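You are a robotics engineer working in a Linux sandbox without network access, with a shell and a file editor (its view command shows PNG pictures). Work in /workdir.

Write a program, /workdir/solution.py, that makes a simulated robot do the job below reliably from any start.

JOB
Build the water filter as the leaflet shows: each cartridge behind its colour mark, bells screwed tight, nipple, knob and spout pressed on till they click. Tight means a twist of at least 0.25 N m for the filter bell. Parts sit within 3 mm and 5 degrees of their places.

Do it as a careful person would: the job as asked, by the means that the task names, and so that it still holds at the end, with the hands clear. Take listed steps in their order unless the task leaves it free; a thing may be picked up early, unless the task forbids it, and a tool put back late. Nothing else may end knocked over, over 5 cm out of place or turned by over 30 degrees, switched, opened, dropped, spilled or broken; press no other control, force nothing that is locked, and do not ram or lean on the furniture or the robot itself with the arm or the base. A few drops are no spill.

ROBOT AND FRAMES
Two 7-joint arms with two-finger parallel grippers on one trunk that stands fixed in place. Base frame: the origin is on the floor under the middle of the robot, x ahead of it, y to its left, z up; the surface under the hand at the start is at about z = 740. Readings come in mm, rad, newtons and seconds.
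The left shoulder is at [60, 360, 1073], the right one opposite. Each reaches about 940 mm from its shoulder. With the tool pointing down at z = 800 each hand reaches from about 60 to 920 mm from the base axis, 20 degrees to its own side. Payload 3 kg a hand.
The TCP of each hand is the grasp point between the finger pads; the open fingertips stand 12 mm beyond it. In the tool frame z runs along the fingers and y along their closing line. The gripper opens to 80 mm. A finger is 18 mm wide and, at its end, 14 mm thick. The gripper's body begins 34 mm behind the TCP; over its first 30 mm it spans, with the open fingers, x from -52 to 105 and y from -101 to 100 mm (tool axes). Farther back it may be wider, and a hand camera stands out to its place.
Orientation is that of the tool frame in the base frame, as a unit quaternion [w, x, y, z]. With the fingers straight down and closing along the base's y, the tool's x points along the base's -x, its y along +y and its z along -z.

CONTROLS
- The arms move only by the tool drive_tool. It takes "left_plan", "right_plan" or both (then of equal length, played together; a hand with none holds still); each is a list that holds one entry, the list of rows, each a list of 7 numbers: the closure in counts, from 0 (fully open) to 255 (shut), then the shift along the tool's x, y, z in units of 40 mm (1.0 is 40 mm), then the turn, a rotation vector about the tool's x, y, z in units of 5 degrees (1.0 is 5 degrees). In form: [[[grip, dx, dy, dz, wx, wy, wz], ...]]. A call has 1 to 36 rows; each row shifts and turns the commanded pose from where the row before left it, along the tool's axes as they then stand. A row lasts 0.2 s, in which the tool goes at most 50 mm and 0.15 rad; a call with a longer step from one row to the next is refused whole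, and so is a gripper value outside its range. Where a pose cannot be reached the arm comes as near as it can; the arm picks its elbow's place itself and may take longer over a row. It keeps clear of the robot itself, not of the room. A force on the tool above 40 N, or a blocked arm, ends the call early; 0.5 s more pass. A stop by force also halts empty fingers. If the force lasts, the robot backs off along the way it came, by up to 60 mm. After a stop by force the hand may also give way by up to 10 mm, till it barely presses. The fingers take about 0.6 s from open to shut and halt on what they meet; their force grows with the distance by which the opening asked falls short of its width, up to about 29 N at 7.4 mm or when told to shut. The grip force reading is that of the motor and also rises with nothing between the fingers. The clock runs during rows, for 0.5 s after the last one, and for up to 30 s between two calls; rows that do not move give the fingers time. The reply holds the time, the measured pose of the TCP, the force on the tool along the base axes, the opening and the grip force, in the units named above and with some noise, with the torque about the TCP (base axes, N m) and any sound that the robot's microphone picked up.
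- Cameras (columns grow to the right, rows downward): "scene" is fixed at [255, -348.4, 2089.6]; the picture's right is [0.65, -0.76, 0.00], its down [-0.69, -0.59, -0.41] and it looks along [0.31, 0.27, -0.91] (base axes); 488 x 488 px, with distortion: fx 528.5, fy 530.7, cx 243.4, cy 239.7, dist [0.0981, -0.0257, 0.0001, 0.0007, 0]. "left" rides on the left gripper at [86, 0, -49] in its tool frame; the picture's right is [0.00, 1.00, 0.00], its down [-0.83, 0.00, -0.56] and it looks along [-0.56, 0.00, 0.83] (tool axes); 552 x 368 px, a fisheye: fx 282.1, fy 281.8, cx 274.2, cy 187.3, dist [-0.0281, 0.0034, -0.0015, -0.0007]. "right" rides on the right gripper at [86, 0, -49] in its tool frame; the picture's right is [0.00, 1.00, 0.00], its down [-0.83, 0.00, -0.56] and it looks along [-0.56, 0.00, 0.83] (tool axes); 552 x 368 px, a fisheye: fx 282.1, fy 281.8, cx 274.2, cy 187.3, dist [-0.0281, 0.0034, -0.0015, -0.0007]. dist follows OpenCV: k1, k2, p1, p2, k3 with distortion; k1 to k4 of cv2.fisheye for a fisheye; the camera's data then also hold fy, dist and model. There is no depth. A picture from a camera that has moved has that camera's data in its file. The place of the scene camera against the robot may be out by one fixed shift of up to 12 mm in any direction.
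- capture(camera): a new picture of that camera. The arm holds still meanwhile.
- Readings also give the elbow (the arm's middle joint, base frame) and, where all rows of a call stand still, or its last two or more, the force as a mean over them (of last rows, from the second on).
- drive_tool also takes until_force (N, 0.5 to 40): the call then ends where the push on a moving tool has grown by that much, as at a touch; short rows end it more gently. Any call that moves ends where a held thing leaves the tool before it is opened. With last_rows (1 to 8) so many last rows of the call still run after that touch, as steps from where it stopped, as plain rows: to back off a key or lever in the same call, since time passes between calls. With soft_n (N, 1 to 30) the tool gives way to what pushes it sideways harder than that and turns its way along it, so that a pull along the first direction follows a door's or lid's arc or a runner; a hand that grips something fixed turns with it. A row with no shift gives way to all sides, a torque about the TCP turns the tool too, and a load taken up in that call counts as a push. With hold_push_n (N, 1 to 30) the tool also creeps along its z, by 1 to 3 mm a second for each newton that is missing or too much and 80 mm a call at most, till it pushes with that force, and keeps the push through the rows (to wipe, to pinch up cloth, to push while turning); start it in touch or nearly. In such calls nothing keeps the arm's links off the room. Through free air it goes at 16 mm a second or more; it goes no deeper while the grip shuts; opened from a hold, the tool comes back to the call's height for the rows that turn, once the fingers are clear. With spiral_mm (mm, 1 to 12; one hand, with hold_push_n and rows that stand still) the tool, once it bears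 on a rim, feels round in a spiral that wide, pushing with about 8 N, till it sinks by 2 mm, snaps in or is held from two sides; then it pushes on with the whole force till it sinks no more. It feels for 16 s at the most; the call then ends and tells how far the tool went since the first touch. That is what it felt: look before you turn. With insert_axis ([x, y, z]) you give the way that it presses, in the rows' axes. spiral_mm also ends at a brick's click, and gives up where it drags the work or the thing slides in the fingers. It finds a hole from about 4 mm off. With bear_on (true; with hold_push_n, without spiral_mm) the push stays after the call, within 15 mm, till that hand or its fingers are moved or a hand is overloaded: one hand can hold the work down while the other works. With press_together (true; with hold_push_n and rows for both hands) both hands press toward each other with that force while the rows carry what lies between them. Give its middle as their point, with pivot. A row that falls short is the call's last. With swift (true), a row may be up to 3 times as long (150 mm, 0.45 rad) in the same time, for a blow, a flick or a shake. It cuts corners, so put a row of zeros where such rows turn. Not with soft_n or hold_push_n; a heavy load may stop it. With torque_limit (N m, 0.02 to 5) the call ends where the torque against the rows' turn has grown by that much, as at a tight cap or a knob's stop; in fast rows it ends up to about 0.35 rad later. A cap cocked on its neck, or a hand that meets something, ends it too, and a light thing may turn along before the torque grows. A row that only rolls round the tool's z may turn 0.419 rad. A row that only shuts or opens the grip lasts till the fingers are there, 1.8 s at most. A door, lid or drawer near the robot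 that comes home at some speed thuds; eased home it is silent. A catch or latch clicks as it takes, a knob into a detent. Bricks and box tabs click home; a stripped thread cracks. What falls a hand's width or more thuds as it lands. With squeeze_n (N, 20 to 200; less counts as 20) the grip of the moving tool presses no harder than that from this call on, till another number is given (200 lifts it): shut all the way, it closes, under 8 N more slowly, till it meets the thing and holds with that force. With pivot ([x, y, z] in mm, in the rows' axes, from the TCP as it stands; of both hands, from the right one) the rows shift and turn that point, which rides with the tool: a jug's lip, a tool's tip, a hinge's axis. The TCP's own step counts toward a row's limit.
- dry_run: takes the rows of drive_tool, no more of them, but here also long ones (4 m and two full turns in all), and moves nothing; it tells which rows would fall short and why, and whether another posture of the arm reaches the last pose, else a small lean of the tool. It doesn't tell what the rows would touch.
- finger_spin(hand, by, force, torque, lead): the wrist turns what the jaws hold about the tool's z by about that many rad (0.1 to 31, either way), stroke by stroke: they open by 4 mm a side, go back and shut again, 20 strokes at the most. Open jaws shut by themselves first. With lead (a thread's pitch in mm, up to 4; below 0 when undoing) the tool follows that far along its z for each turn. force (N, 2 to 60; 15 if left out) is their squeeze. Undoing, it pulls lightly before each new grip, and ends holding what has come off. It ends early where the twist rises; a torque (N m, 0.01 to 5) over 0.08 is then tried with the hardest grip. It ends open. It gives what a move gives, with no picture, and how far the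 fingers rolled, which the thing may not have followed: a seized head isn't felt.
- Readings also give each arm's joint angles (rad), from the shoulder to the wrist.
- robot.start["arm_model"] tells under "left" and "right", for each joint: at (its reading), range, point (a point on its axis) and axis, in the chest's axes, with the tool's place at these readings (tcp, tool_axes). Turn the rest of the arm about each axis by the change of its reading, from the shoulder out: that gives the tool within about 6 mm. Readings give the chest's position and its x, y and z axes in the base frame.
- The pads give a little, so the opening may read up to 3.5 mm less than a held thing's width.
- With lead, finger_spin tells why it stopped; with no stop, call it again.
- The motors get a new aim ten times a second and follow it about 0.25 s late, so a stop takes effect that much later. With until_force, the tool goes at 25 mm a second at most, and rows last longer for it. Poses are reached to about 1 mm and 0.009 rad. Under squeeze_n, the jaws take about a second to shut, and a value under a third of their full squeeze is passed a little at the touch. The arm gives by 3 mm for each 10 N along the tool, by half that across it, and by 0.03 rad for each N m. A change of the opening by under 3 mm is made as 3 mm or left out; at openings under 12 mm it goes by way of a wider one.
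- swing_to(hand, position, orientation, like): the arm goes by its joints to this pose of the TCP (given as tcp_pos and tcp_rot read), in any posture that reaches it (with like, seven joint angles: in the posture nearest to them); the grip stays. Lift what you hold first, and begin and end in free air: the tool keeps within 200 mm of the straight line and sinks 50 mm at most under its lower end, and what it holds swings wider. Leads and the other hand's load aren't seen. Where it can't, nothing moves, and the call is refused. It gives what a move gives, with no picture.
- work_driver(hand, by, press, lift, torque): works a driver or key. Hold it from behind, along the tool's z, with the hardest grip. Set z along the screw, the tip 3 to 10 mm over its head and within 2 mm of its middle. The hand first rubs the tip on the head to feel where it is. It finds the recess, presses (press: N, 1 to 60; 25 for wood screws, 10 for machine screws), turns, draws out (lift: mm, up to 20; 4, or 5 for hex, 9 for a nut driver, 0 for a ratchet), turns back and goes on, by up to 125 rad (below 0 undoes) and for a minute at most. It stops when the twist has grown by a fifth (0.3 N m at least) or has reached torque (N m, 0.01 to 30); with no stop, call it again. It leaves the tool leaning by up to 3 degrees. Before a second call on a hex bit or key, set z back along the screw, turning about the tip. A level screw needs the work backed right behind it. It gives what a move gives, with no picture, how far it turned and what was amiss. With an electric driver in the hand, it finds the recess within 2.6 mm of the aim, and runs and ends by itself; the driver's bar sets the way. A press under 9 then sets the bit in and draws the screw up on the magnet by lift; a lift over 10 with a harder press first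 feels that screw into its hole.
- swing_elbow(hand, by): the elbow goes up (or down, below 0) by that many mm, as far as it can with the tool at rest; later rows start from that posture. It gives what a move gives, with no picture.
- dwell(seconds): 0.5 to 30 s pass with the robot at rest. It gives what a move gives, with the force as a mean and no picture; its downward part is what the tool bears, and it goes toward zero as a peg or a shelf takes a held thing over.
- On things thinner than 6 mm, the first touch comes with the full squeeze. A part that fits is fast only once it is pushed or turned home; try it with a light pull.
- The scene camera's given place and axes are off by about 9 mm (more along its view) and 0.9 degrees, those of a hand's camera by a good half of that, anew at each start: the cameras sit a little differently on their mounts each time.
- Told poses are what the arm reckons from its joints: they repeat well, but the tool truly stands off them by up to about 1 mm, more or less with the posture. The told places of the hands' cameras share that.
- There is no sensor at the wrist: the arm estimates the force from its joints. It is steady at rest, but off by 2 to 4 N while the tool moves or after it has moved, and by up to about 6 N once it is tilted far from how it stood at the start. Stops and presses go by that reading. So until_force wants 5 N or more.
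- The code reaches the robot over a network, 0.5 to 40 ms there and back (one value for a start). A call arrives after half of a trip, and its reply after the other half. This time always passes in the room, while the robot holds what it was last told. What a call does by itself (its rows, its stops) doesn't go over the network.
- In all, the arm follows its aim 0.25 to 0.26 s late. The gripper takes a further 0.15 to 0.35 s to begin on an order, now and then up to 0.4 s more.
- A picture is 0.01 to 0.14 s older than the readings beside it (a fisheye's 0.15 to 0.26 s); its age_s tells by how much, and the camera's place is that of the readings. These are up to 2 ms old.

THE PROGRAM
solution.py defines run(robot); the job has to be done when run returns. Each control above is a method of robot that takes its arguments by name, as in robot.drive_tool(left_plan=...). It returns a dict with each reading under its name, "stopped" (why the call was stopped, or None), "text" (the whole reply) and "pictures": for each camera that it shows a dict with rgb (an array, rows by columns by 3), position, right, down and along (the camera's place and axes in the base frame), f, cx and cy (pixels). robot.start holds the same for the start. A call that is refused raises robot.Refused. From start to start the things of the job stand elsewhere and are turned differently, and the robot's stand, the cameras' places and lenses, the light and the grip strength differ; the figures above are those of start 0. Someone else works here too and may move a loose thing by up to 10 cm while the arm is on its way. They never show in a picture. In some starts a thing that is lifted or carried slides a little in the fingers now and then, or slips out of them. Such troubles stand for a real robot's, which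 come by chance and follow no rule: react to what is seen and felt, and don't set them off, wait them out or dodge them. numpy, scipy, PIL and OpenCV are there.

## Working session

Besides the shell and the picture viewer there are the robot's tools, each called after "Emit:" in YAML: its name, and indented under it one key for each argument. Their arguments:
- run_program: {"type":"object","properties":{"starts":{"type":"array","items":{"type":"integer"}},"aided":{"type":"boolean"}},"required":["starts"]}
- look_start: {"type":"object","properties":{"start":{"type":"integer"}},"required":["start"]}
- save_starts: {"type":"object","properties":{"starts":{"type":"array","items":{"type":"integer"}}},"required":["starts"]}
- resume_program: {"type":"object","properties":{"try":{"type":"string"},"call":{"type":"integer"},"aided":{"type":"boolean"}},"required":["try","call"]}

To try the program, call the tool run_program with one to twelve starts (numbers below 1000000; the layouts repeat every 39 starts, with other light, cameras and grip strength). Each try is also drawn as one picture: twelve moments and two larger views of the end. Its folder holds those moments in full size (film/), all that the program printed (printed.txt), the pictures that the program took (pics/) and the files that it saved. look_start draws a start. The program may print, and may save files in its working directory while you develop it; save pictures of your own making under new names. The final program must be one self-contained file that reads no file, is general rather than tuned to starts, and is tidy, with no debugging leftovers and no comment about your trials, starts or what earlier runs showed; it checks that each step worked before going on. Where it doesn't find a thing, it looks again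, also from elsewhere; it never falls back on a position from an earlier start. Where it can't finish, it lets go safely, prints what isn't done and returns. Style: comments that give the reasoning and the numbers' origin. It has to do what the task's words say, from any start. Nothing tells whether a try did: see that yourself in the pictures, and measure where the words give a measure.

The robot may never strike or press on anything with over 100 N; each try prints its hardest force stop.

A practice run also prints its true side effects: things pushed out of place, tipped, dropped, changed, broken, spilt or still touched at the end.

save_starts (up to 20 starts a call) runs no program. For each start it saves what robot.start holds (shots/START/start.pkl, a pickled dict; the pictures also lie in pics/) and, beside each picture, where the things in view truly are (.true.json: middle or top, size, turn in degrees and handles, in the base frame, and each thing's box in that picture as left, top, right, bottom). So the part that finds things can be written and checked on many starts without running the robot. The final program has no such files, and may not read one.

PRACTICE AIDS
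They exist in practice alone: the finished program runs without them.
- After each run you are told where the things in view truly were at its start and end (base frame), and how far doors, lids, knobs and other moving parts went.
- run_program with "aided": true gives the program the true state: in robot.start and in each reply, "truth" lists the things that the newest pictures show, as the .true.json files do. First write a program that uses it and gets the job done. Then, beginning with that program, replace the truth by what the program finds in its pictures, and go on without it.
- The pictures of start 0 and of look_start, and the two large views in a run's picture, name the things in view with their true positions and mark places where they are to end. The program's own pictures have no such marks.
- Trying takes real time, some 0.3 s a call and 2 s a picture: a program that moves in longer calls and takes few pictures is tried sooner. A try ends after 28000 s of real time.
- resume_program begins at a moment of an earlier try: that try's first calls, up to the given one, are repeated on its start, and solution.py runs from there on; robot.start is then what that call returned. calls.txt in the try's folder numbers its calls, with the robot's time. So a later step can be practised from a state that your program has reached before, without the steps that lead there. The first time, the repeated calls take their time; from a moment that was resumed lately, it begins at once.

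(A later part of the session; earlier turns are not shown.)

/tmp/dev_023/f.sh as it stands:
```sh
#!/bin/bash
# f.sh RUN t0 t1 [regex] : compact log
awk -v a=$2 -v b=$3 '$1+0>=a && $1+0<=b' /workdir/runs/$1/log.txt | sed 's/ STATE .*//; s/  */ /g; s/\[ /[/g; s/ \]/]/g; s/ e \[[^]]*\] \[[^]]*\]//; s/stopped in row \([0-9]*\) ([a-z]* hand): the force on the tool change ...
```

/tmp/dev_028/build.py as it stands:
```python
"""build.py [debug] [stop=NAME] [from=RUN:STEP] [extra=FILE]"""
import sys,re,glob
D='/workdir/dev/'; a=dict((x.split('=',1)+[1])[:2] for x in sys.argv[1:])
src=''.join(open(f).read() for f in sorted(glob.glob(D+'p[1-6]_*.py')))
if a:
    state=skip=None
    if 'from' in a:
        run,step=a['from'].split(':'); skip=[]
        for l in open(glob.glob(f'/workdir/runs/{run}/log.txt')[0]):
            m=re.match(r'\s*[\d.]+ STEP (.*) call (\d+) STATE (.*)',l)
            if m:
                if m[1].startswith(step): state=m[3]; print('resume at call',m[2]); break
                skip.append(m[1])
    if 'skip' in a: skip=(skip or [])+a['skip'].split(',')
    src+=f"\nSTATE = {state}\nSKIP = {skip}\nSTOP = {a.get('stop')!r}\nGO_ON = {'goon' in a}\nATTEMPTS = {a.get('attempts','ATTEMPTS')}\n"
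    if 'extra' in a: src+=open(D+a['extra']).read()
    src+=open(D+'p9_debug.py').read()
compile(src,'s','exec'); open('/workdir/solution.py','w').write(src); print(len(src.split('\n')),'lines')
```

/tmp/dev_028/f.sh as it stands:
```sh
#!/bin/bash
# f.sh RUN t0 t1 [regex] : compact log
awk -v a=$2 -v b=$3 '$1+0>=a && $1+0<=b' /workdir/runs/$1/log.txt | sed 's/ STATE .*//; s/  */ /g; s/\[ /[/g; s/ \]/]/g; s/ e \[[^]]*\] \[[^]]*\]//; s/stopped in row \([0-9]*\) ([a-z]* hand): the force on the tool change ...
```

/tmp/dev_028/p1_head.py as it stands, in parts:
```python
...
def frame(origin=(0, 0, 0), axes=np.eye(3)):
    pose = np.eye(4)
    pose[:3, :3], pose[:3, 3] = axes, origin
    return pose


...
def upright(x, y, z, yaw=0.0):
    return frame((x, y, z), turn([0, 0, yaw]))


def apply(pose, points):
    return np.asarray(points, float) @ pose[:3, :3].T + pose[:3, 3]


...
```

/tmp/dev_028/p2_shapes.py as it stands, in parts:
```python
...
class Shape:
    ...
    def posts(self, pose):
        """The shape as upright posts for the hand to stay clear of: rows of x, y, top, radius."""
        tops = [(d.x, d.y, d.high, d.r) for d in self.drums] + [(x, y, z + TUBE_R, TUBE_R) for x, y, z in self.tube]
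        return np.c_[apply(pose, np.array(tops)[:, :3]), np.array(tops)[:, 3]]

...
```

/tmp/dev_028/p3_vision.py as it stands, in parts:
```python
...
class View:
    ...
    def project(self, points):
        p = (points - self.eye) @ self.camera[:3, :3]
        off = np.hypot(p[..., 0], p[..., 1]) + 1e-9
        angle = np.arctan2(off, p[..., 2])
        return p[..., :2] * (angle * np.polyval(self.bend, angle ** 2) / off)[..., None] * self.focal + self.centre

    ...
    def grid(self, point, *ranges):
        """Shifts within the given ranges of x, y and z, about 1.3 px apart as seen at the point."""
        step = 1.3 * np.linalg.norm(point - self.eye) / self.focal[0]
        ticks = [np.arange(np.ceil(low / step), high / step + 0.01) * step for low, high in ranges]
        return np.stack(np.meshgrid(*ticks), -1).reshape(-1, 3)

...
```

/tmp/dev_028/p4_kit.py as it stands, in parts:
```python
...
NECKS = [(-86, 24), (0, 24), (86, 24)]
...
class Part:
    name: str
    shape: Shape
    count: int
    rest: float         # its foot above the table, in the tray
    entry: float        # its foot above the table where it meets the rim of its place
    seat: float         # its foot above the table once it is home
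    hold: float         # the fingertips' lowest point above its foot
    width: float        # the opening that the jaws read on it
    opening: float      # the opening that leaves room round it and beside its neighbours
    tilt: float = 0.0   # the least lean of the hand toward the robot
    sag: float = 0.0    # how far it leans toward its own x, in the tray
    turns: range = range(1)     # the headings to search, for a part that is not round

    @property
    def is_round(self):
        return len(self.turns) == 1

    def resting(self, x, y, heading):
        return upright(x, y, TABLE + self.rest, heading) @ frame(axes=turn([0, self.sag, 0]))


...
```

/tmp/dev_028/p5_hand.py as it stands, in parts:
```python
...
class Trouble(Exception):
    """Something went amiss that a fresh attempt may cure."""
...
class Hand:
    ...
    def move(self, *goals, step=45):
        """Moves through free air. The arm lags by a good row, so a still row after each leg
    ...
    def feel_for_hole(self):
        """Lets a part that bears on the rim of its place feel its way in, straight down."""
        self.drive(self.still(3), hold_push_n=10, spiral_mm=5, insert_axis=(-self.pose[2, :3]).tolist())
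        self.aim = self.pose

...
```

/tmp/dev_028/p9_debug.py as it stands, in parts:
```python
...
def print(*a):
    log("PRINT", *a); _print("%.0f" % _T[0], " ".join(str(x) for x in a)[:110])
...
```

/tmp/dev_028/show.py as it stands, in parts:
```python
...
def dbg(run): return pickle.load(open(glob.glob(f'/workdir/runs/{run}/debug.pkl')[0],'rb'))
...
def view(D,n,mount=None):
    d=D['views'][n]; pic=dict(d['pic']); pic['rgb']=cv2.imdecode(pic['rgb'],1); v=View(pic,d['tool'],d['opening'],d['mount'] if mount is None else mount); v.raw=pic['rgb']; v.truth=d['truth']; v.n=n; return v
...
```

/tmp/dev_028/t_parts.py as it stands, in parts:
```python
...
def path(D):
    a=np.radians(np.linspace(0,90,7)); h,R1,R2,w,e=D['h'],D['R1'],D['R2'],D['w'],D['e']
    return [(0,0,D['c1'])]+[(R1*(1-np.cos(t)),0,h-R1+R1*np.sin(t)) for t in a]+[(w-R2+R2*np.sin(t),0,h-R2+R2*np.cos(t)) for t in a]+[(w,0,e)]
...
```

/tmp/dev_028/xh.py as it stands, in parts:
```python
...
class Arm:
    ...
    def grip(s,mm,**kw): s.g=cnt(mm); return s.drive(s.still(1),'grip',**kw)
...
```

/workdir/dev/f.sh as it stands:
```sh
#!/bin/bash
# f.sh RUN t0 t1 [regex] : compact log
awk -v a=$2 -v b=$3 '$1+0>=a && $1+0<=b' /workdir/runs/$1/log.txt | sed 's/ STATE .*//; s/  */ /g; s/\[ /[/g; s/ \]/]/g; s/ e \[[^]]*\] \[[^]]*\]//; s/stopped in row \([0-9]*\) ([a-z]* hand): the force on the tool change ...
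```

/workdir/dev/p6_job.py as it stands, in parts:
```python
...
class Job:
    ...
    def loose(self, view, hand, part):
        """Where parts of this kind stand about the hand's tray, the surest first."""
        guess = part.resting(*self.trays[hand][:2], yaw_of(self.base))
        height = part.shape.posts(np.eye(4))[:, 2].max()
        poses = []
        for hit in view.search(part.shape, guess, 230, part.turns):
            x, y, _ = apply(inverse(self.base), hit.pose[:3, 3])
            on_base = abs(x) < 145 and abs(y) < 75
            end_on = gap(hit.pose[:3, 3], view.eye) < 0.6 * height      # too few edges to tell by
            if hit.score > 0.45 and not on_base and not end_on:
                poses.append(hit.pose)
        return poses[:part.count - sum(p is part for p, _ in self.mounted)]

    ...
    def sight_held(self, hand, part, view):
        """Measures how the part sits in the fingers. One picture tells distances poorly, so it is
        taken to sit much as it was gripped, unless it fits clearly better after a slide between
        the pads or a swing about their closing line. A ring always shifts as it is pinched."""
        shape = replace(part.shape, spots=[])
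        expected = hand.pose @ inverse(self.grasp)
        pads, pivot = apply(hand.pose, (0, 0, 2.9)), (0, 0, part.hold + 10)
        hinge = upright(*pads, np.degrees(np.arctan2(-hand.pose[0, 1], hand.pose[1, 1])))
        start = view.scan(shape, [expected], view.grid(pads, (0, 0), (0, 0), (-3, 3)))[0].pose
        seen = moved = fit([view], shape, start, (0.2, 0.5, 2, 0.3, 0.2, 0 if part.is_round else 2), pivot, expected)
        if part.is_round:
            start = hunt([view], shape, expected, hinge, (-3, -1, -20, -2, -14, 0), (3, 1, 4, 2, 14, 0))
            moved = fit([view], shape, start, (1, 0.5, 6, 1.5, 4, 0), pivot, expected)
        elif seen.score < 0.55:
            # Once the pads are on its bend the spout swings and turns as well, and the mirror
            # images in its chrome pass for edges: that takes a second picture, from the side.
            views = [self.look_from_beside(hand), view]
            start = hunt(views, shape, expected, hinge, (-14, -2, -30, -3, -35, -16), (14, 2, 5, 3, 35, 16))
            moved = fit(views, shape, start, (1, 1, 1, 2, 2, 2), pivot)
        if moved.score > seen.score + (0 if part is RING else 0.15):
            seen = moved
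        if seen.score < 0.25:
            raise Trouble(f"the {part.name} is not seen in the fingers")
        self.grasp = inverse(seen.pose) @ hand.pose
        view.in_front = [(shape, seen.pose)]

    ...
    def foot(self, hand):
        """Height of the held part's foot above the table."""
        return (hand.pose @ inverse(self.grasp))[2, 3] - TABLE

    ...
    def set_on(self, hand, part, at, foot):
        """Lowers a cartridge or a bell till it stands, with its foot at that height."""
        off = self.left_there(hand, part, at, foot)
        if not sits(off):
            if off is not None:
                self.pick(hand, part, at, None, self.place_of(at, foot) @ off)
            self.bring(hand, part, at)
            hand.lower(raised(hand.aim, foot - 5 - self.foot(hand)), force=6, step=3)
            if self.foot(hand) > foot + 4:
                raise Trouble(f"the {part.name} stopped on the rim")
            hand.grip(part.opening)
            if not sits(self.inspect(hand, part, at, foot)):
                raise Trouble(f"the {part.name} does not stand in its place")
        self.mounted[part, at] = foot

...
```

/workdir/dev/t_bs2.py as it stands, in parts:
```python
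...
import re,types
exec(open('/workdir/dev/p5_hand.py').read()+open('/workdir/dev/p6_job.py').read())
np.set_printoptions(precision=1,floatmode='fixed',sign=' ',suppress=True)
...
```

```bash
cd /workdir; cat dev/x_off.py; python3 - <<'E'
p='/workdir/dev/p6_job.py'; s=open(p).read()
def rep(a,b):
    global s
    assert s.count(a)==1,a; s=s.replace(a,b)
rep('''            if self.foot(hand) > foot + 4:
                raise Trouble(f"the {part.name} stopped on the rim")
            hand.grip(part.opening)
''','''            if self.foot(hand) > foot + 4:
                # It bears on a rim, or has slid unseen and is down already. Feeling round suits both.
                hand.feel_for_hole()
            hand.grip(part.opening)
''')
rep('''        height = part.shape.posts(np.eye(4))[:, 2].max()
        poses = []''','''        poses = []''')
rep("< 0.6 * height      # too few","< 0.6 * part.height     # too few")
rep("(-3, -1, -20, -2, -14, 0), (3, 1, 4, 2, 14, 0))","(-3, -1, part.hold - part.height, -2, -14, 0), (3, 1, 4, 2, 14, 0))")
open(p,'w').write(s)
p='/workdir/dev/p4_kit.py'; s=open(p).read()
rep('''    def resting(self''','''    @property
    def height(self):
        return self.shape.posts(np.eye(4))[:, 2].max()

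    def resting(self''')
open(p,'w').write(s)
E
cat > dev/x_slid.py <<'E'

_bring = Job.bring
def bring(self, hand, part, at):
    _bring(self, hand, part, at)
    i = NECKS.index(at)
    if self.failures: return
    if i == 2:      # as if it had slid 10 mm unseen
        self.grasp = frame((0, 0, -10)) @ self.grasp
    else:           # as if the place were seen 3 / 4.2 mm off
        hand.move(frame((3, 0, 0) if i else (-3, 3, 0)) @ hand.aim)
Job.bring = bring
E
python3 dev/build.py debug goon attempts=3 skip=seal,screwing stop=nipple extra=x_slid.py
```

```text
_press = Job.press_on
def press_on(self, hand, part, at):
    _b = self.bring
    def bring(*a):
        _b(*a)
        ang = self.robot.start["left_tcp_pos"][0] * 7 + len(part.name)
        log("OFFSET", 2.8 * np.cos(ang), 2.8 * np.sin(ang))
        hand.move(frame((2.8 * np.cos(ang), 2.8 * np.sin(ang), 0)) @ hand.aim)
    self.bring = bring
    try: _press(self, hand, part, at)
    finally: del self.bring
Job.press_on = press_on
1195 lines
```

Emit:
run_program:
  starts: [1041,1046,1049]
  aided: true

```text
start 1041: the program ran to its end; ended at 275 s after 157 calls; force stops 0; side effects: none; picture: runs/032_start1041/film.png
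truly, at the start (base frame, mm): filter base middle [722.0, 75.0, 769.0], turned -94.0 degrees; seal ring middle [662.0, 491.0, 754.0], turned -102.0 degrees; sediment cartridge middle [828.0, 365.0, 792.0], turned -102.0 degrees; seal ring middle [644.0, 404.0, 754.0], turned -102.0 degrees; carbon cartridge middle [810.0, 279.0, 792.0], turned -102.0 degrees; seal ring middle [626.0, 318.0, 754.0], turned -102.0 degrees; ceramic cartridge middle [846.0, 451.0, 792.0], turned -102.0 degrees; filter bell middle [808.0, -151.0, 804.0], turned -94.0 degrees; filter bell middle [802.0, -239.0, 804.0], turned -94.0 degrees; filter bell middle [795.0, -327.0, 804.0], turned -94.0 degrees; hose nipple middle [725.0, 316.0, 770.0], turned -102.0 degrees; swan spout middle [643.0, -280.0, 817.0], turned -4.0 degrees; tap knob middle [632.0, -157.0, 755.0], turned -94.0 degrees; baking tray middle [717.0, -233.0, 749.0], turned -94.0 degrees; aluminium tray middle [740.0, 384.0, 749.0], turned -102.0 degrees
truly, at the end (base frame, mm): filter base middle [722.0, 75.0, 769.0], turned -94.0 degrees; seal ring middle [662.0, 491.0, 754.0], turned -102.0 degrees; sediment cartridge middle [753.0, 159.0, 822.0], turned -135.0 degrees; seal ring middle [644.0, 404.0, 754.0], turned -102.0 degrees; carbon cartridge middle [745.0, 74.0, 822.0], turned -148.0 degrees; seal ring middle [626.0, 318.0, 754.0], turned -102.0 degrees; ceramic cartridge middle [739.0, -12.0, 822.0], turned -139.0 degrees; filter bell middle [739.0, -12.0, 845.0], turned -78.0 degrees; filter bell middle [752.0, 159.0, 845.0], turned -95.0 degrees; filter bell middle [745.0, 73.0, 845.0], turned -65.0 degrees; hose nipple middle [725.0, 316.0, 770.0], turned -102.0 degrees; swan spout middle [643.0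, -280.0, 817.0], turned -4.0 degrees; tap knob middle [632.0, -157.0, 755.0], turned -94.0 degrees; filter leaflet middle [1006.0, 66.0, 873.0], turned -90.0 degrees; baking tray middle [717.0, -233.0, 749.0], turned -94.0 degrees; aluminium tray middle [740.0, 384.0, 749.0], turned -102.0 degrees
end 275 s, 157 calls

start 1046: the program ran to its end; ended at 317 s after 178 calls; force stops 0; side effects: none; picture: runs/032_start1046/film.png
truly, at the start (base frame, mm): filter base middle [660.0, -120.0, 769.0], turned -90.0 degrees; seal ring middle [612.0, 290.0, 754.0], turned -102.0 degrees; sediment cartridge middle [778.0, 165.0, 792.0], turned -102.0 degrees; seal ring middle [594.0, 204.0, 754.0], turned -102.0 degrees; carbon cartridge middle [760.0, 79.0, 792.0], turned -102.0 degrees; seal ring middle [576.0, 118.0, 754.0], turned -102.0 degrees; ceramic cartridge middle [796.0, 251.0, 792.0], turned -102.0 degrees; filter bell middle [751.0, -328.0, 804.0], turned -89.0 degrees; filter bell middle [752.0, -416.0, 804.0], turned -89.0 degrees; filter bell middle [754.0, -504.0, 804.0], turned -89.0 degrees; hose nipple middle [675.0, 116.0, 770.0], turned -102.0 degrees; swan spout middle [598.0, -471.0, 817.0], turned 1.0 degrees; tap knob middle [576.0, -350.0, 755.0], turned -89.0 degrees; aluminium tray middle [690.0, 184.0, 749.0], turned -102.0 degrees; baking tray middle [667.0, -418.0, 749.0], turned -89.0 degrees; yellow t-shirt middle [810.0, 483.0, 766.0], its own corners (two of the hem, then the upper outer ends) [[775.0, 500.0, 742.0], [761.0, 481.0, 742.0], [809.0, 397.0, 741.0], [723.0, 580.0, 741.0]], the middle of its top edge [820.0, 537.0, 741.0], 24% lying open
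truly, at the end (base frame, mm): filter base middle [658.0, -121.0, 769.0], turned -91.0 degrees; seal ring middle [612.0, 290.0, 754.0], turned -102.0 degrees; sediment cartridge middle [683.0, -36.0, 822.0], turned -120.0 degrees; seal ring middle [594.0, 204.0, 754.0], turned -102.0 degrees; carbon cartridge middle [682.0, -122.0, 822.0], turned -104.0 degrees; seal ring middle [576.0, 118.0, 754.0], turned -102.0 degrees; ceramic cartridge middle [681.0, -207.0, 822.0], turned -116.0 degrees; filter bell middle [684.0, -36.0, 845.0], turned -90.0 degrees; filter bell middle [682.0, -122.0, 845.0], turned -30.0 degrees; filter bell middle [681.0, -208.0, 845.0], turned -43.0 degrees; hose nipple middle [675.0, 116.0, 770.0], turned -102.0 degrees; swan spout middle [598.0, -471.0, 817.0], turned 1.0 degrees; tap knob middle [576.0, -350.0, 755.0], turned -89.0 degrees; baking tray middle [667.0, -418.0, 749.0], turned -89.0 degrees; filter leaflet middle [956.0, -134.0, 873.0], turned -90.0 degrees; aluminium tray middle [690.0, 184.0, 749.0], turned -102.0 degrees
200 setting on bell 1: the bell does not stand in its place
end 317 s, 178 calls

start 1049: the program ran to its end; ended at 291 s after 156 calls; force stops 0; side effects: none; picture: runs/032_start1049/film.png
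truly, at the start (base frame, mm): filter base middle [710.0, 30.0, 769.0], turned -90.0 degrees; seal ring middle [642.0, 440.0, 754.0], turned -98.0 degrees; sediment cartridge middle [817.0, 327.0, 792.0], turned -98.0 degrees; seal ring middle [630.0, 352.0, 754.0], turned -98.0 degrees; carbon cartridge middle [805.0, 240.0, 792.0], turned -98.0 degrees; seal ring middle [619.0, 265.0, 754.0], turned -98.0 degrees; ceramic cartridge middle [828.0, 415.0, 792.0], turned -98.0 degrees; filter bell middle [809.0, -215.0, 804.0], turned -96.0 degrees; filter bell middle [799.0, -303.0, 804.0], turned -96.0 degrees; filter bell middle [790.0, -390.0, 804.0], turned -96.0 degrees; hose nipple middle [718.0, 270.0, 770.0], turned -98.0 degrees; swan spout middle [640.0, -338.0, 817.0], turned -6.0 degrees; tap knob middle [633.0, -214.0, 755.0], turned -96.0 degrees; aluminium tray middle [727.0, 339.0, 749.0], turned -98.0 degrees; baking tray middle [715.0, -294.0, 749.0], turned -96.0 degrees
truly, at the end (base frame, mm): filter base middle [709.0, 28.0, 769.0], turned -91.0 degrees; seal ring middle [642.0, 440.0, 754.0], turned -98.0 degrees; sediment cartridge middle [734.0, 114.0, 822.0], turned -154.0 degrees; seal ring middle [630.0, 352.0, 754.0], turned -98.0 degrees; carbon cartridge middle [732.0, 28.0, 822.0], turned -91.0 degrees; seal ring middle [619.0, 265.0, 754.0], turned -98.0 degrees; ceramic cartridge middle [731.0, -59.0, 822.0], turned -147.0 degrees; filter bell middle [734.0, 114.0, 845.0], turned -89.0 degrees; filter bell middle [733.0, 28.0, 845.0], turned -83.0 degrees; filter bell middle [731.0, -58.0, 845.0], turned -64.0 degrees; hose nipple middle [718.0, 270.0, 770.0], turned -98.0 degrees; swan spout middle [640.0, -338.0, 817.0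], turned -6.0 degrees; tap knob middle [633.0, -214.0, 755.0], turned -96.0 degrees; filter leaflet middle [1006.0, 16.0, 873.0], turned -90.0 degrees; baking tray middle [715.0, -294.0, 749.0], turned -96.0 degrees; aluminium tray middle [727.0, 339.0, 749.0], turned -98.0 degrees
end 291 s, 156 calls
```

```bash
cd /workdir; for s in 1041 1046 1049; do echo == $s; W=330 dev/f.sh 032_start$s 0 999 'STEP|spiral|felt|TOUCH|PRINT' | grep -v finding | sed 's/ F \[.*\] o / o /' | cut -c1-260; done
```

```text
== 1041
 44.2 STEP cartridge 3 call 28
 72.5 #44 l [739.1 -11.7 856.1] hd-29 tl2 o 35.6 g 32.9 ["TOUCH row 13
 94.2 STEP cartridge 2 call 49
 120.6 #66 l [748.1 74.4 875.3] hd-33 tl1 o 35.6 g 32.9 ["TOUCH row 6
 127.7 STEP cartridge 1 call 71
 153.9 #88 l [749.3 162.2 877.] hd-31 tl1 o 34.6 g 32.9 ["TOUCH row 6
 161.6 STEP setting on bell 1 call 93
 195.7 #111 r [748.4 162. 901.4] hd37 tl24 o 57.2 g 33.0 ["TOUCH row 5
 199.6 STEP setting on bell 2 call 115
 231.9 #132 r [745.8 73.1 896.8] hd32 tl9 o 56.9 g 31.9 ["TOUCH row 5
 236.5 STEP setting on bell 3 call 136
 265.9 #152 r [738.9 -12.5 894.3] hd32 tl0 o 57.6 g 33.0 ["TOUCH row 5
== 1046
 45.3 STEP cartridge 3 call 28
 74.5 #44 l [684.4 -205.9 856.6] hd-42 tl16 o 35.4 g 35.4 ["TOUCH row 13
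 96.2 STEP cartridge 2 call 49
 122.7 #66 l [687. -120.1 876.6] hd-38 tl1 o 35.4 g 35.6 ["TOUCH row 5
 130.1 STEP cartridge 1 call 71
 156.6 #88 l [682.9 -32. 877.4] hd-32 tl1 o 35.4 g 35.5 ["TOUCH row 5
 163.9 STEP setting on bell 1 call 93
 196.2 #111 r [681.8 -29.4 898.] hd28 tl0 o 57.1 g 35.4 ["TOUCH row 5
 199.9 PRINT setting on bell 1: the bell does not stand in its place
 223.4 #132 r [683.7 -33.5 902.6] hd27 tl4 o 56.8 g 34.6 ["TOUCH row 4
 227.9 STEP setting on bell 2 call 136
 259.7 #153 r [685.5 -118.2 894.3] hd36 tl0 o 57.4 g 34.8 ["TOUCH row 5
 264.7 STEP setting on bell 3 call 157
 294.6 #173 r [684.4 -205.3 894.6] hd39 tl1 o 57.1 g 34.9 ["TOUCH row 5
== 1049
 45.6 STEP cartridge 3 call 28
 74.4 #44 l [734.2 -55.5 856.3] hd-32 tl3 o 35.7 g 29.9 ["TOUCH row 13
 96.2 STEP cartridge 2 call 49
 123.5 #66 l [736. 29.9 875.4] hd-26 tl0 o 35.7 g 30.4 ["TOUCH row 6
 130.4 STEP cartridge 1 call 71
 164.3 STEP setting on bell 1 call 92
 198.1 #110 r [731. 117.9 903.2] hd36 tl14 o 57.0 g 29.7 ["TOUCH row 5
 202.1 STEP setting on bell 2 call 114
 234.2 #131 r [735. 29.6 895.] hd35 tl1 o 57.4 g 29.8 ["TOUCH row 5
 238.4 STEP setting on bell 3 call 135
 269.0 #151 r [733.9 -57.5 894.3] hd34 tl0 o 57.8 g 30.1 ["TOUCH row 6
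```

```bash
cd /workdir; W=330 dev/f.sh 032_start1041 72 95 | sed 's/ F \[.*\] o / o /' | cut -c1-300;  W=330 dev/f.sh 032_start1041 120 128 | cut -c1-300; echo; W=330 dev/f.sh 032_start1049 150 165 | cut -c1-300; echo; W=230 dev/f.sh 032_start1046 192 228
```

```text
 72.5 #44 l [739.1 -11.7 856.1] hd-29 tl2 o 35.6 g 32.9 ["TOUCH row 13
 89.6 #45 l [739.8 -10.3 855.5] hd-33 tl2 o 34.8 g 33.0 ['the left tool went since the first touch: [0.6, 1.2, -0.7]']
 91.1 #46 l [739.6 -10.4 855.4] hd-33 tl2 o 55.8 g 0.1 
 92.4 #47 l [740.2 -8.9 875.7] hd-33 tl2 o 55.8 g 0.1 
 94.2 #48 l [738.5 -11.6 939.6] hd-29 tl0 o 55.8 g 0.2 
 94.2 fit base v49 sc 0.88 [721.55 75.81 740.15] lean [0. -0.] yaw -94.4 vs exp [0.45 0.04 0.15] [-0. 0. -0.1] | err [-0.45 0.81 0.15] tilt 0 yaw -94.0
 94.2 fit cartridge v49 sc 0.81 [739.03 -11.63 774.35] lean [0.47 -0.06] yaw 175.6 vs exp [-0.2 -0.18 0.35] [-0.03 -0.47 -0.] | err [0.42 0.32 0.35] tilt 0 yaw -139.0
 94.2 STEP cartridge 2 call 49
 120.6 #66 l [748.1 74.4 875.3] hd-33 tl1 F [-1.8, -1.9, 0.2] o 35.6 g 32.9 ["TOUCH row 6
 123.5 #67 l [748.2 72.8 855.2] hd-32 tl1 F [-1.61, -0.15, 4.4] o 35.6 g 32.6 ['the left tool went since the first touch: [-0.3, -0.6, -19.7]', 'stopped in row 3 (left hand): it sank and bears again, or is held from two sides; the commanded pose is now the measured one']
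 124.5 #68 l [748.2 72.8 855.1] hd-32 tl1 F [1.6, 1.47, 0.12] o 55.6 g 0.0 
 125.8 #69 l [748.2 72.9 879.9] hd-32 tl1 F [0.46, -0.23, 0.93] o 55.6 g 0.0 
 127.7 #70 l [745.7 74. 940.1] hd-23 tl0 F [0.01, 0.08, 1.24] o 55.6 g 0.0 
 127.7 fit base v71 sc 0.84 [721.53 75.54 740.22] lean [0. 0.] yaw -94.4 vs exp [0.1 -0.2 0.22] [-0. -0. -0.03] | err [-0.47 0.54 0.22] tilt 0 yaw -94.0
 127.7 fit cartridge v71 sc 0.79 [745.57 73.67 774.14] lean [0.35 0.22] yaw 175.6 vs exp [-0.11 0.04 0.14] [0.25 -0.33 0.] | err [-0.14 -0.15 0.13] tilt 0 yaw -148.0
 127.7 STEP cartridge 1 call 71

 152.6 #84 l [733.2 116.1 890.7] hd-30 tl0 F [-0.11, -0.66, -0.93] o 35.3 g 30.0 
 152.6 fit cartridge v85 sc 0.79 [733.35 115.74 810.2] lean [-0.13 0.27] yaw -30.1 vs exp [0.13 0.45 -0.03] [0.12 -0.12 -0.] | err [0.24 -1.03 0.2] tilt 0 yaw -125.0
 152.6 fit cartridge v85 sc 0.80 [733.48 115.75 810.37] lean [-0.71 0.55] yaw -30.1 vs exp [0.23 0.52 0.15] [0.17 -0.75 0.] | err [-0.11 -0.79 0.37] tilt 0 yaw -125.0
 152.6 fit base v85 sc 0.81 [710.61 29.62 740.23] lean [-0. 0.] yaw -89.7 vs exp [0.19 -0.34 0.23] [0. -0. -0.04] | err [0.61 -0.38 0.23] tilt 0 yaw -90.0
 155.1 #86 l [734.3 115.5 884.] hd-30 tl0 F [-0.22, -1.33, -0.91] o 35.3 g 29.7 
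 156.2 #87 l [731.5 118.1 883.6] hd-30 tl0 F [-0.56, -1.08, -0.24] o 35.3 g 29.4 
 159.5 #88 l [732.3 117.6 854.9] hd-30 tl0 F [-0.39, -2.5, 4.69] o 35.3 g 30.0 
 161.1 #89 l [732.3 117.6 855.] hd-30 tl0 F [-0.42, -1.1, -1.1] o 55.5 g 0.1 
 162.4 #90 l [731.1 118.1 875.4] hd-30 tl0 F [-1.09, -1.82, -0.28] o 55.5 g 0.0 
 164.3 #91 l [734.4 116. 939.6] hd-20 tl0 F [-1.26, -0.81, -0.29] o 55.5 g 0.0 
 164.3 fit base v92 sc 0.80 [710.09 29.77 740.15] lean [-0. 0.] yaw -89.7 vs exp [-0.15 -0.52 0.15] [0. 0. 0.02] | err [0.09 -0.23 0.15] tilt 0 yaw -90.0
 164.3 fit cartridge v92 sc 0.79 [733.55 115.7 773.85] lean [0.39 0.09] yaw -179.7 vs exp [0.01 0.21 -0.15] [0.09 -0.39 0.] | err [-0.12 -0.23 -0.15] tilt 0 yaw -125.0
 164.3 STEP setting on bell 1 call 92

 193.7 #109 r [684.1 -32.6 904.3] hd28 tl0 F [-0.1, 0.66, -2.22] o 57.1 g 35.4 
 194.8 #110 r [681.1 -29.5 904.5] hd28 tl0 F [1.12, 0.01, -2.94] o 57.1 g 35.0 
 196.2 #111 r [681.8 -29.4 898.] hd28 tl0 F [1.0, -0.2, -0.5] o 57.1 g 35.4 ["TOUCH row 5
 197.1 #112 r [681.8 -29.3 898.1] hd28 tl0 F [0.91, -0.11, -0.33] o 72.2 g 0.4 
 198.4 #113 r [681.5 -29.5 923.] hd28 tl0 F [-1.88, 0.02, -0.2] o 72.2 g 0.0 
 199.9 #114 r [683.9 -33.9 963.4] hd28 tl0 F [-0.43, -0.5, -0.27] o 72.2 g 0.0 
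 199.9 fit base v115 sc 0.82 [661.72 -119.24 739.95] lean [-0. -0.] yaw -89.3 vs exp [0.02 0.21 -0.05] [0. -0. 0.09] | err [1.72 0.76 -0.05] tilt 0 yaw -90.0
 199.9 fit bell v115 sc 0.38 [684.85 -32.86 792.73] lean [-1.16 1.01] yaw -179.3 vs exp [-0.19 -0.09 7.73] [1.03 1.15 -0.] | err [5.64 -4.8 6.71] tilt 4 yaw -88.0
 199.9 PRINT setting on bell 1: the bell does not stand in its place
 201.5 #116 r [683.9 -33.9 963.4] hd28 tl0 F [-0.47, -0.46, -0.44] o 72.2 g 0.0 
 203.2 #117 r [684.6 -33.5 962.6] hd52 tl0 F [-0.93, 0.41, -0.22] o 72.2 g 0.0 
 203.2 fit base v118 sc 0.79 [662.16 -119.77 740.12] lean [-0. -0.] yaw -89.2 vs exp [0.53 0.43 0.12] [0. -0. 0.1] | err [2.16 0.23 0.12] tilt 0 yaw -90.0
 203.2 fit bell v118 sc 0.37 [684.86 -33.38 793.79] lean [-1.76 1.19] yaw -179.2 vs exp [0.09 -0.06 8.79] [1.22 1.75 -0.] | err [5.01 -5.13 7.74] tilt 4 yaw -88.0
 204.9 #119 r [684.6 -33.5 962.7] hd52 tl0 F [-1.21, 0.62, -0.4] o 72.2 g 0.1 
 206.6 #120 r [685. -33.4 984.1] hd28 tl0 F [-1.18, -1.11, -0.33] o 72.2 g 0.0 
 206.6 fit bell v121 sc 0.44 [674.45 -26.17 793.78] lean [-0. 0.] yaw 27.6 vs exp [-0.67 0.29 -0.] [-0. 0. -0.] | err [-3.55 0.83 7.78] tilt 4 yaw -88.0
 207.8 #122 r [673.8 -26.2 968.2] hd28 tl0 F [-1.91, -0.01, -1.31] o 72.2 g 0.0 
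 211.3 #123 r [675.2 -25.8 903.9] hd28 tl0 F [-0.56, 1.88, -1.72] o 72.2 g 0.0 
 211.3 fit bell v124 sc 0.30 [674.58 -25.31 793.82] lean [-0. 0.] yaw 27.6 vs exp [0.11 -0.07 0.04] [-0. -0. -0.] | err [-3.42 1.69 7.82] tilt 4 yaw -88.0
 212.9 #125 r [675.2 -25.6 904.1] hd28 tl0 F [-0.82, 1.85, -0.37] o 56.8 g 34.7 
 214.9 #126 r [676.7 -25.7 928.3] hd28 tl0 F [-2.07, -0.82, -1.27] o 56.8 g 35.3 
 216.9 #127 r [660.5 -46.5 1035.9] hd28 tl0 F [0.3, -0.36, -0.59] o 56.8 g 34.9 
 216.9 fit bell v128 sc 0.46 [659.8 -47.28 921.75] lean [-0.05 0.21] yaw 27.5 vs exp [0.05 0.07 -3.84] [0.01 -0.01 -0.] | err [-3.26 1.93 2.75] tilt 3 yaw -89.0
 216.9 fit bell v128 sc 0.79 [666.87 -50.58 919.8] lean [-2.92 2.16] yaw 27.6 vs exp [4.8 -6.12 -5.8] [-3.04 -1.65 -0.] | err [0.82 0.67 0.68] tilt 3 yaw -89.0
 216.9 fit base v128 sc 0.85 [661.18 -119.15 739.86] lean [-0. -0.] yaw -89.3 vs exp [-0.63 -0.97 -0.14] [0. -0. -0.08] | err [1.18 0.85 -0.14] tilt 0 yaw -90.0
 219.9 #129 r [683.5 -32.3 915.9] hd28 tl4 F [-0.05, -1.21, -0.88] o 56.8 g 34.3 
 219.9 fit bell v130 sc 0.84 [683.9 -31.66 799.39] lean [0.04 -0.18] yaw 27.8 vs exp [-0.1 -0.27 -0.16] [-0.11 0.06 -0.] | err [0.95 0.14 0.39] tilt 1 yaw -88.0
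 219.9 fit bell v130 sc 0.85 [683.93 -31.66 799.15] lean [0.1 -0.13] yaw 27.8 vs exp [-0.07 -0.28 -0.41] [-0.12 0.14 0.] | err [1.04 0.2 0.15] tilt 1 yaw -88.0
 219.9 fit base v130 sc 0.85 [661.68 -119.18 739.58] lean [-0. -0.] yaw -89.4 vs exp [0.02 -0.64 -0.42] [0. 0. -0.13] | err [1.68 0.82 -0.42] tilt 0 yaw -90.0
 222.0 #131 r [684.4 -33.1 911.1] hd27 tl4 F [-0.23, 0.98, 0.69] o 56.8 g 34.6 
 223.4 #132 r [683.7 -33.5 902.6] hd27 tl4 F [-1.4, -1.3, 1.0] o 56.8 g 34.6 ["TOUCH row 4
 224.5 #133 r [684.9 -33.1 902.6] hd27 tl4 F [-0.92, -1.21, 0.8] o 71.9 g 0.0 
 225.8 #134 r [684.5 -33. 927.4] hd27 tl4 F [-0.33, 0.41, -0.34] o 71.9 g 0.0 
 227.9 #135 r [684.6 -33.5 963.2] hd52 tl0 F [0.24, 0.91, 0.75] o 71.9 g 0.2 
 227.9 fit base v136 sc 0.81 [662.29 -119.85 740.06] lean [-0. -0.] yaw -89.1 vs exp [0.66 -0.71 0.06] [0. -0. -0.73] | err [2.29 0.15 0.06] tilt 0 yaw -90.0
 227.9 fit bell v136 sc 0.86 [685.12 -33.4 784.44] lean [0.01 0.1] yaw -179.1 vs exp [-0.13 -0.1 -0.56] [0.1 -0.01 -0.] | err [1.13 0.7 -0.56] tilt 0 yaw -89.0
 227.9 STEP setting on bell 2 call 136
```

```bash
cd /workdir; cat > /tmp/k.py <<'E'
import sys; sys.path.insert(0,'/workdir/dev')
from show import *
D=dbg('028_start1045'); ims=[]
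for f in D['fits']:
    if f['name'] in('knob','nipple') and not any(f['n']==n for n,_ in ims):
        v=view(D,f['n']); c=v.project(apply(f['pose'],(0,0,15 if f['name']=='knob' else 25)))
        im=cv2.getRectSubPix((255*(v.raw[:,:,::-1]/255.)**.7).astype(np.uint8),(100,100),tuple(map(float,c)))
        ims.append((f['n'],cv2.resize(im,None,fx=2.8,fy=2.8,interpolation=cv2.INTER_CUBIC)[::-1,::-1]))
grid([i for _,i in ims],5)
E
python3 /tmp/k.py; ls v/ | head -30
```

```text
a.png
b.png
c.png
d.png
s0_left.png
s0_right.png
s0_scene.png
scenes.png
```

View /workdir/v/a.png

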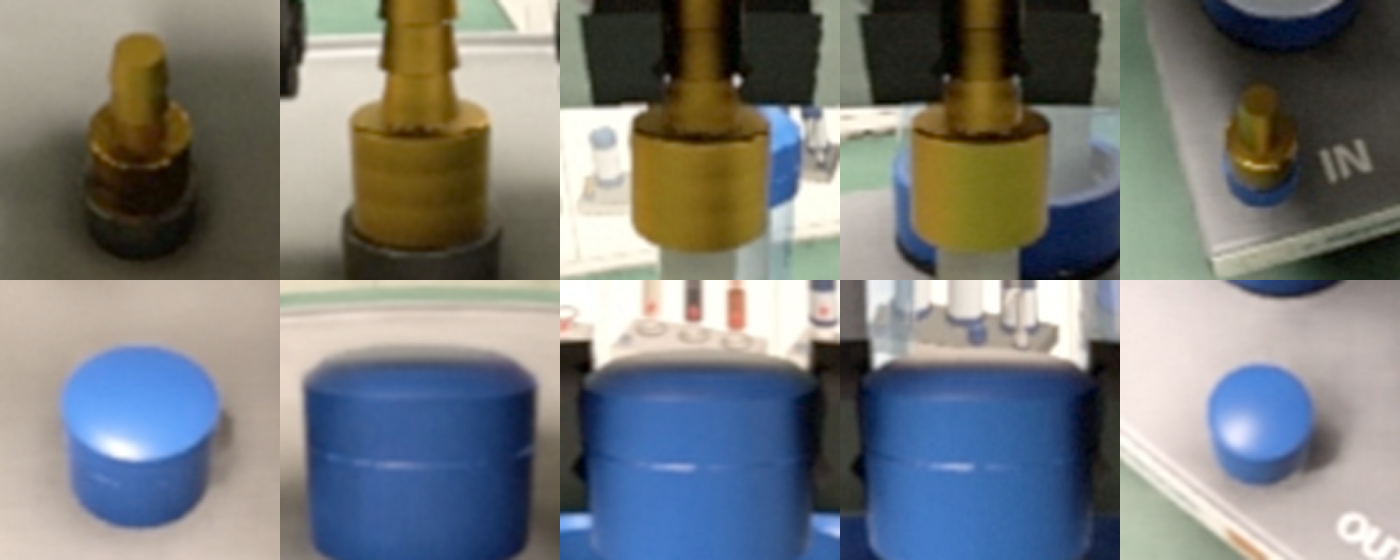

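```bash
cd /workdir; ls runs/028_start1045/ runs/028_start1045/film | head -40; cat > /tmp/l.py <<'E'
import sys; sys.path.insert(0,'/workdir/dev')
from show import *
D=dbg('028_start1045')
# rectify the leaflet from the view that shows it largest
best=[]
for n,d in D['views'].items():
    for t in d['truth']:
        if 'leaflet' in t['name']: b=t.get('box'); best.append(((b[2]-b[0])*(b[3]-b[1]) if b else 0,n,t))
best.sort(key=lambda x:-x[0]); print([(a,n) for a,n,_ in best[:12]], best[0][2])
E
python3 /tmp/l.py; cat dev/rect.py | head -30
```

```text
runs/028_start1045/:
calls.txt
debug.pkl
film
film.png
log.txt
pics
printed.txt
solution.py

runs/028_start1045/film:
00_0s.png
01_30s.png
02_56s.png
03_80s.png
04_106s.png
05_136s.png
06_181s.png
07_228s.png
08_287s.png
09_407s.png
10_607s.png
11_745s.png
[(0, 5), (0, 7), (0, 9), (0, 11), (0, 13), (0, 22), (0, 24), (0, 26), (0, 28), (0, 39), (0, 41), (0, 47)] {'name': 'filter leaflet', 'centre': [946.0, 93.0, 873.0], 'size': [420.0, 193.0, 265.0], 'yaw': -89.0, 'tilt': 0, 'foot_top_z': [740.0, 1005.0]}
from geo import *
p=pickle.load(open('/workdir/dev/p0.pkl','rb')); CORR={h:np.array([p[h[0]+str(i)] for i in range(6)]) for h in('left','right')}
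def side(f,h,c,w,z0,z1,res,dirn=None,grid=10,corr=None):
    cam=Cam(loadpic(f),CORR[h] if corr is None else corr); d=np.array(c)-cam.p[:2]; d/=np.linalg.norm(d); e=np.array([d[1],-d[0],0]) if dirn is None else np.array(dirn)
    a,z=np.meshgrid(np.arange(w[0],w[1],res),np.arange(z1,z0,-res)); P=np.array([*c,0])+a[...,None]*e+z[...,None]*[0,0,1]
    uv=cam.proj(P).astype(np.float32); im=cv2.remap((255*(cam.rgb[:,:,::-1]/255.)**.75).astype(np.uint8),uv[...,0],uv[...,1],cv2.INTER_CUBIC)
    o=im.copy()
    for g in range(-200,200,grid):
        x=int((g-w[0])/res); cv2.line(o,(x,0),(x,999),(0,0,255) if g==0 else (0,200,255),1)
    for g in range(700,1000,grid):
        y=int((z1-g)/res); cv2.line(o,(0,y),(999,y),(0,200,255),1); cv2.putText(im,str(g),(2,y-2),0,.35,(0,0,255));cv2.putText(o,str(g),(2,y-2),0,.35,(0,0,255))
    return cv2.addWeighted(im,.6,o,.4,0)
if __name__=='__main__':
    D='/workdir/runs/003_start0/';E='/workdir/runs/004_start0/'
    ims=[side(D+'bell1.pkl','right',(750.5,-240),(-40,40),735,895,.25),side(E+'part_right11.pkl','right',(601,-360),(-20,85),735,895,.25,dirn=[.035,-1,0]),
     side(D+'spout0.pkl','right',(601,-360),(-20,20),735,895,.25),
     np.vstack([side(D+'nip1.pkl','left',(679,219),(-20,20),735,799,.2),side(D+'knob1.pkl','right',(576,-265),(-20,20),735,799,.2)])]
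    cv2.imwrite('/workdir/v/a.png',np.hstack(ims))
```

View /workdir/runs/028_start1045/film.png

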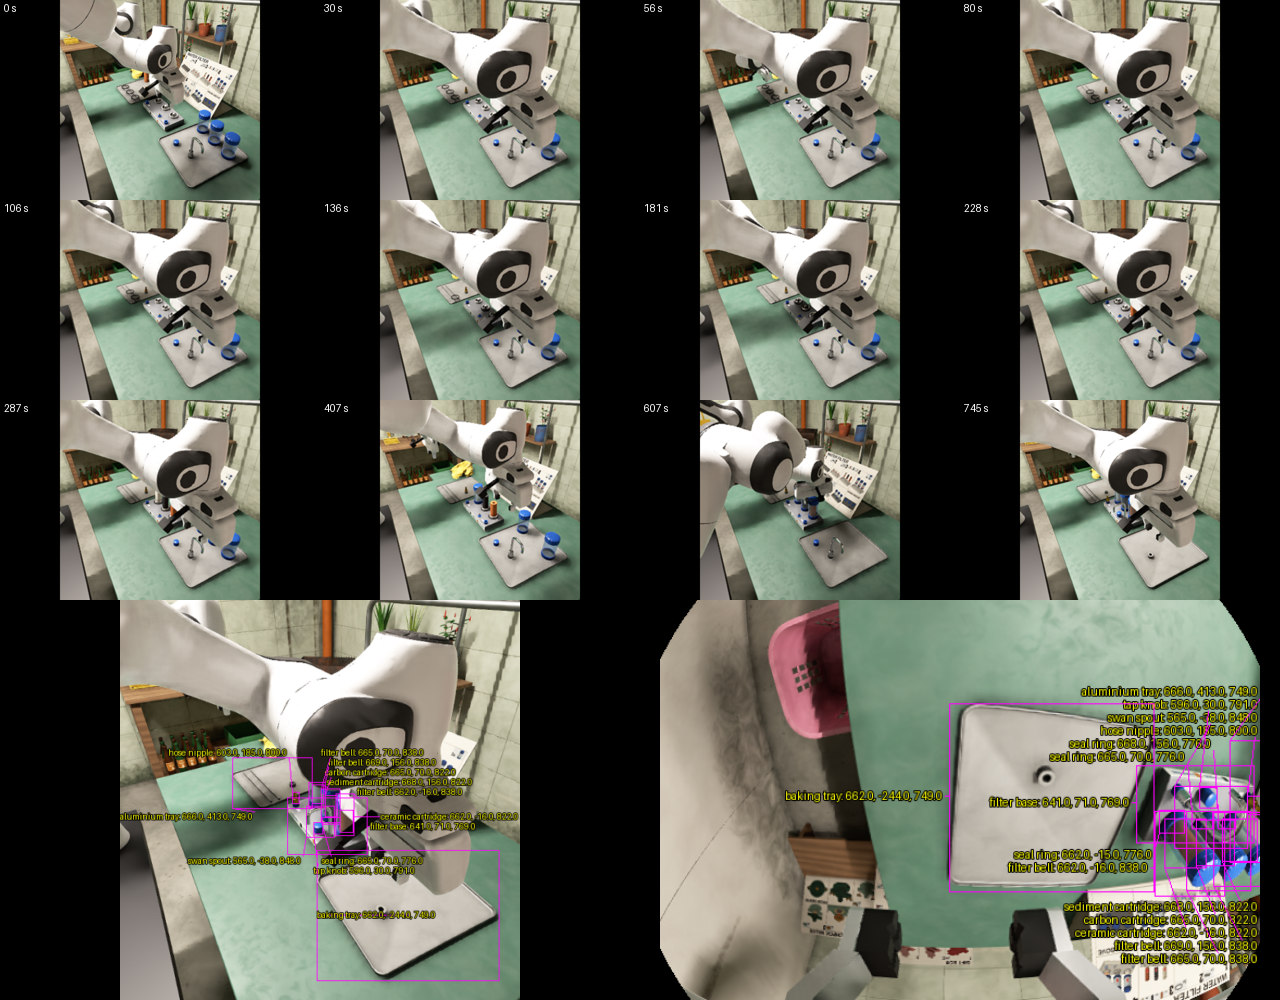

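```bash
cd /workdir; cat > /tmp/l.py <<'E'
import sys; sys.path.insert(0,'/workdir/dev')
from show import *
D=dbg('028_start1045')
u,w=np.meshgrid(np.linspace(215,-215,1400),np.linspace(1,0,1050))
P=apply(upright(946,93,740,1),np.stack([-94+w*186,u,w*265],-1))
acc=0; W=0
for n,d in D['views'].items():
    if n>130: break
    v=view(D,n); uv=v.project(P).astype(np.float32)
    ok=cv2.remap(cv2.erode(v.usable,np.ones((9,9))),uv,None,cv2.INTER_NEAREST).astype(float)
    sc=np.abs(np.gradient(uv[...,0],axis=1)*np.gradient(uv[...,1],axis=0)-np.gradient(uv[...,0],axis=0)*np.gradient(uv[...,1],axis=1))
    if ok.mean()>.35: print(n,ok.mean().round(2),(sc*ok).sum().round())
    if (sc*ok).sum()>W: W=(sc*ok).sum(); im=cv2.remap(v.raw[:,:,::-1].copy(),uv,None,cv2.INTER_CUBIC)
cv2.imwrite('/workdir/v/a.png',im)
E
python3 /tmp/l.py
```

```text
3 0.44 13890.0
5 0.49 18356.0
13 0.44 21878.0
15 0.4 9390.0
18 0.59 22238.0
20 0.44 16473.0
28 0.44 21330.0
30 0.37 9798.0
39 0.51 30804.0
58 0.54 11493.0
67 0.51 31016.0
75 0.37 25581.0
83 0.42 28340.0
85 0.37 8313.0
112 0.36 8128.0
122 0.57 31663.0
130 0.39 27273.0
```

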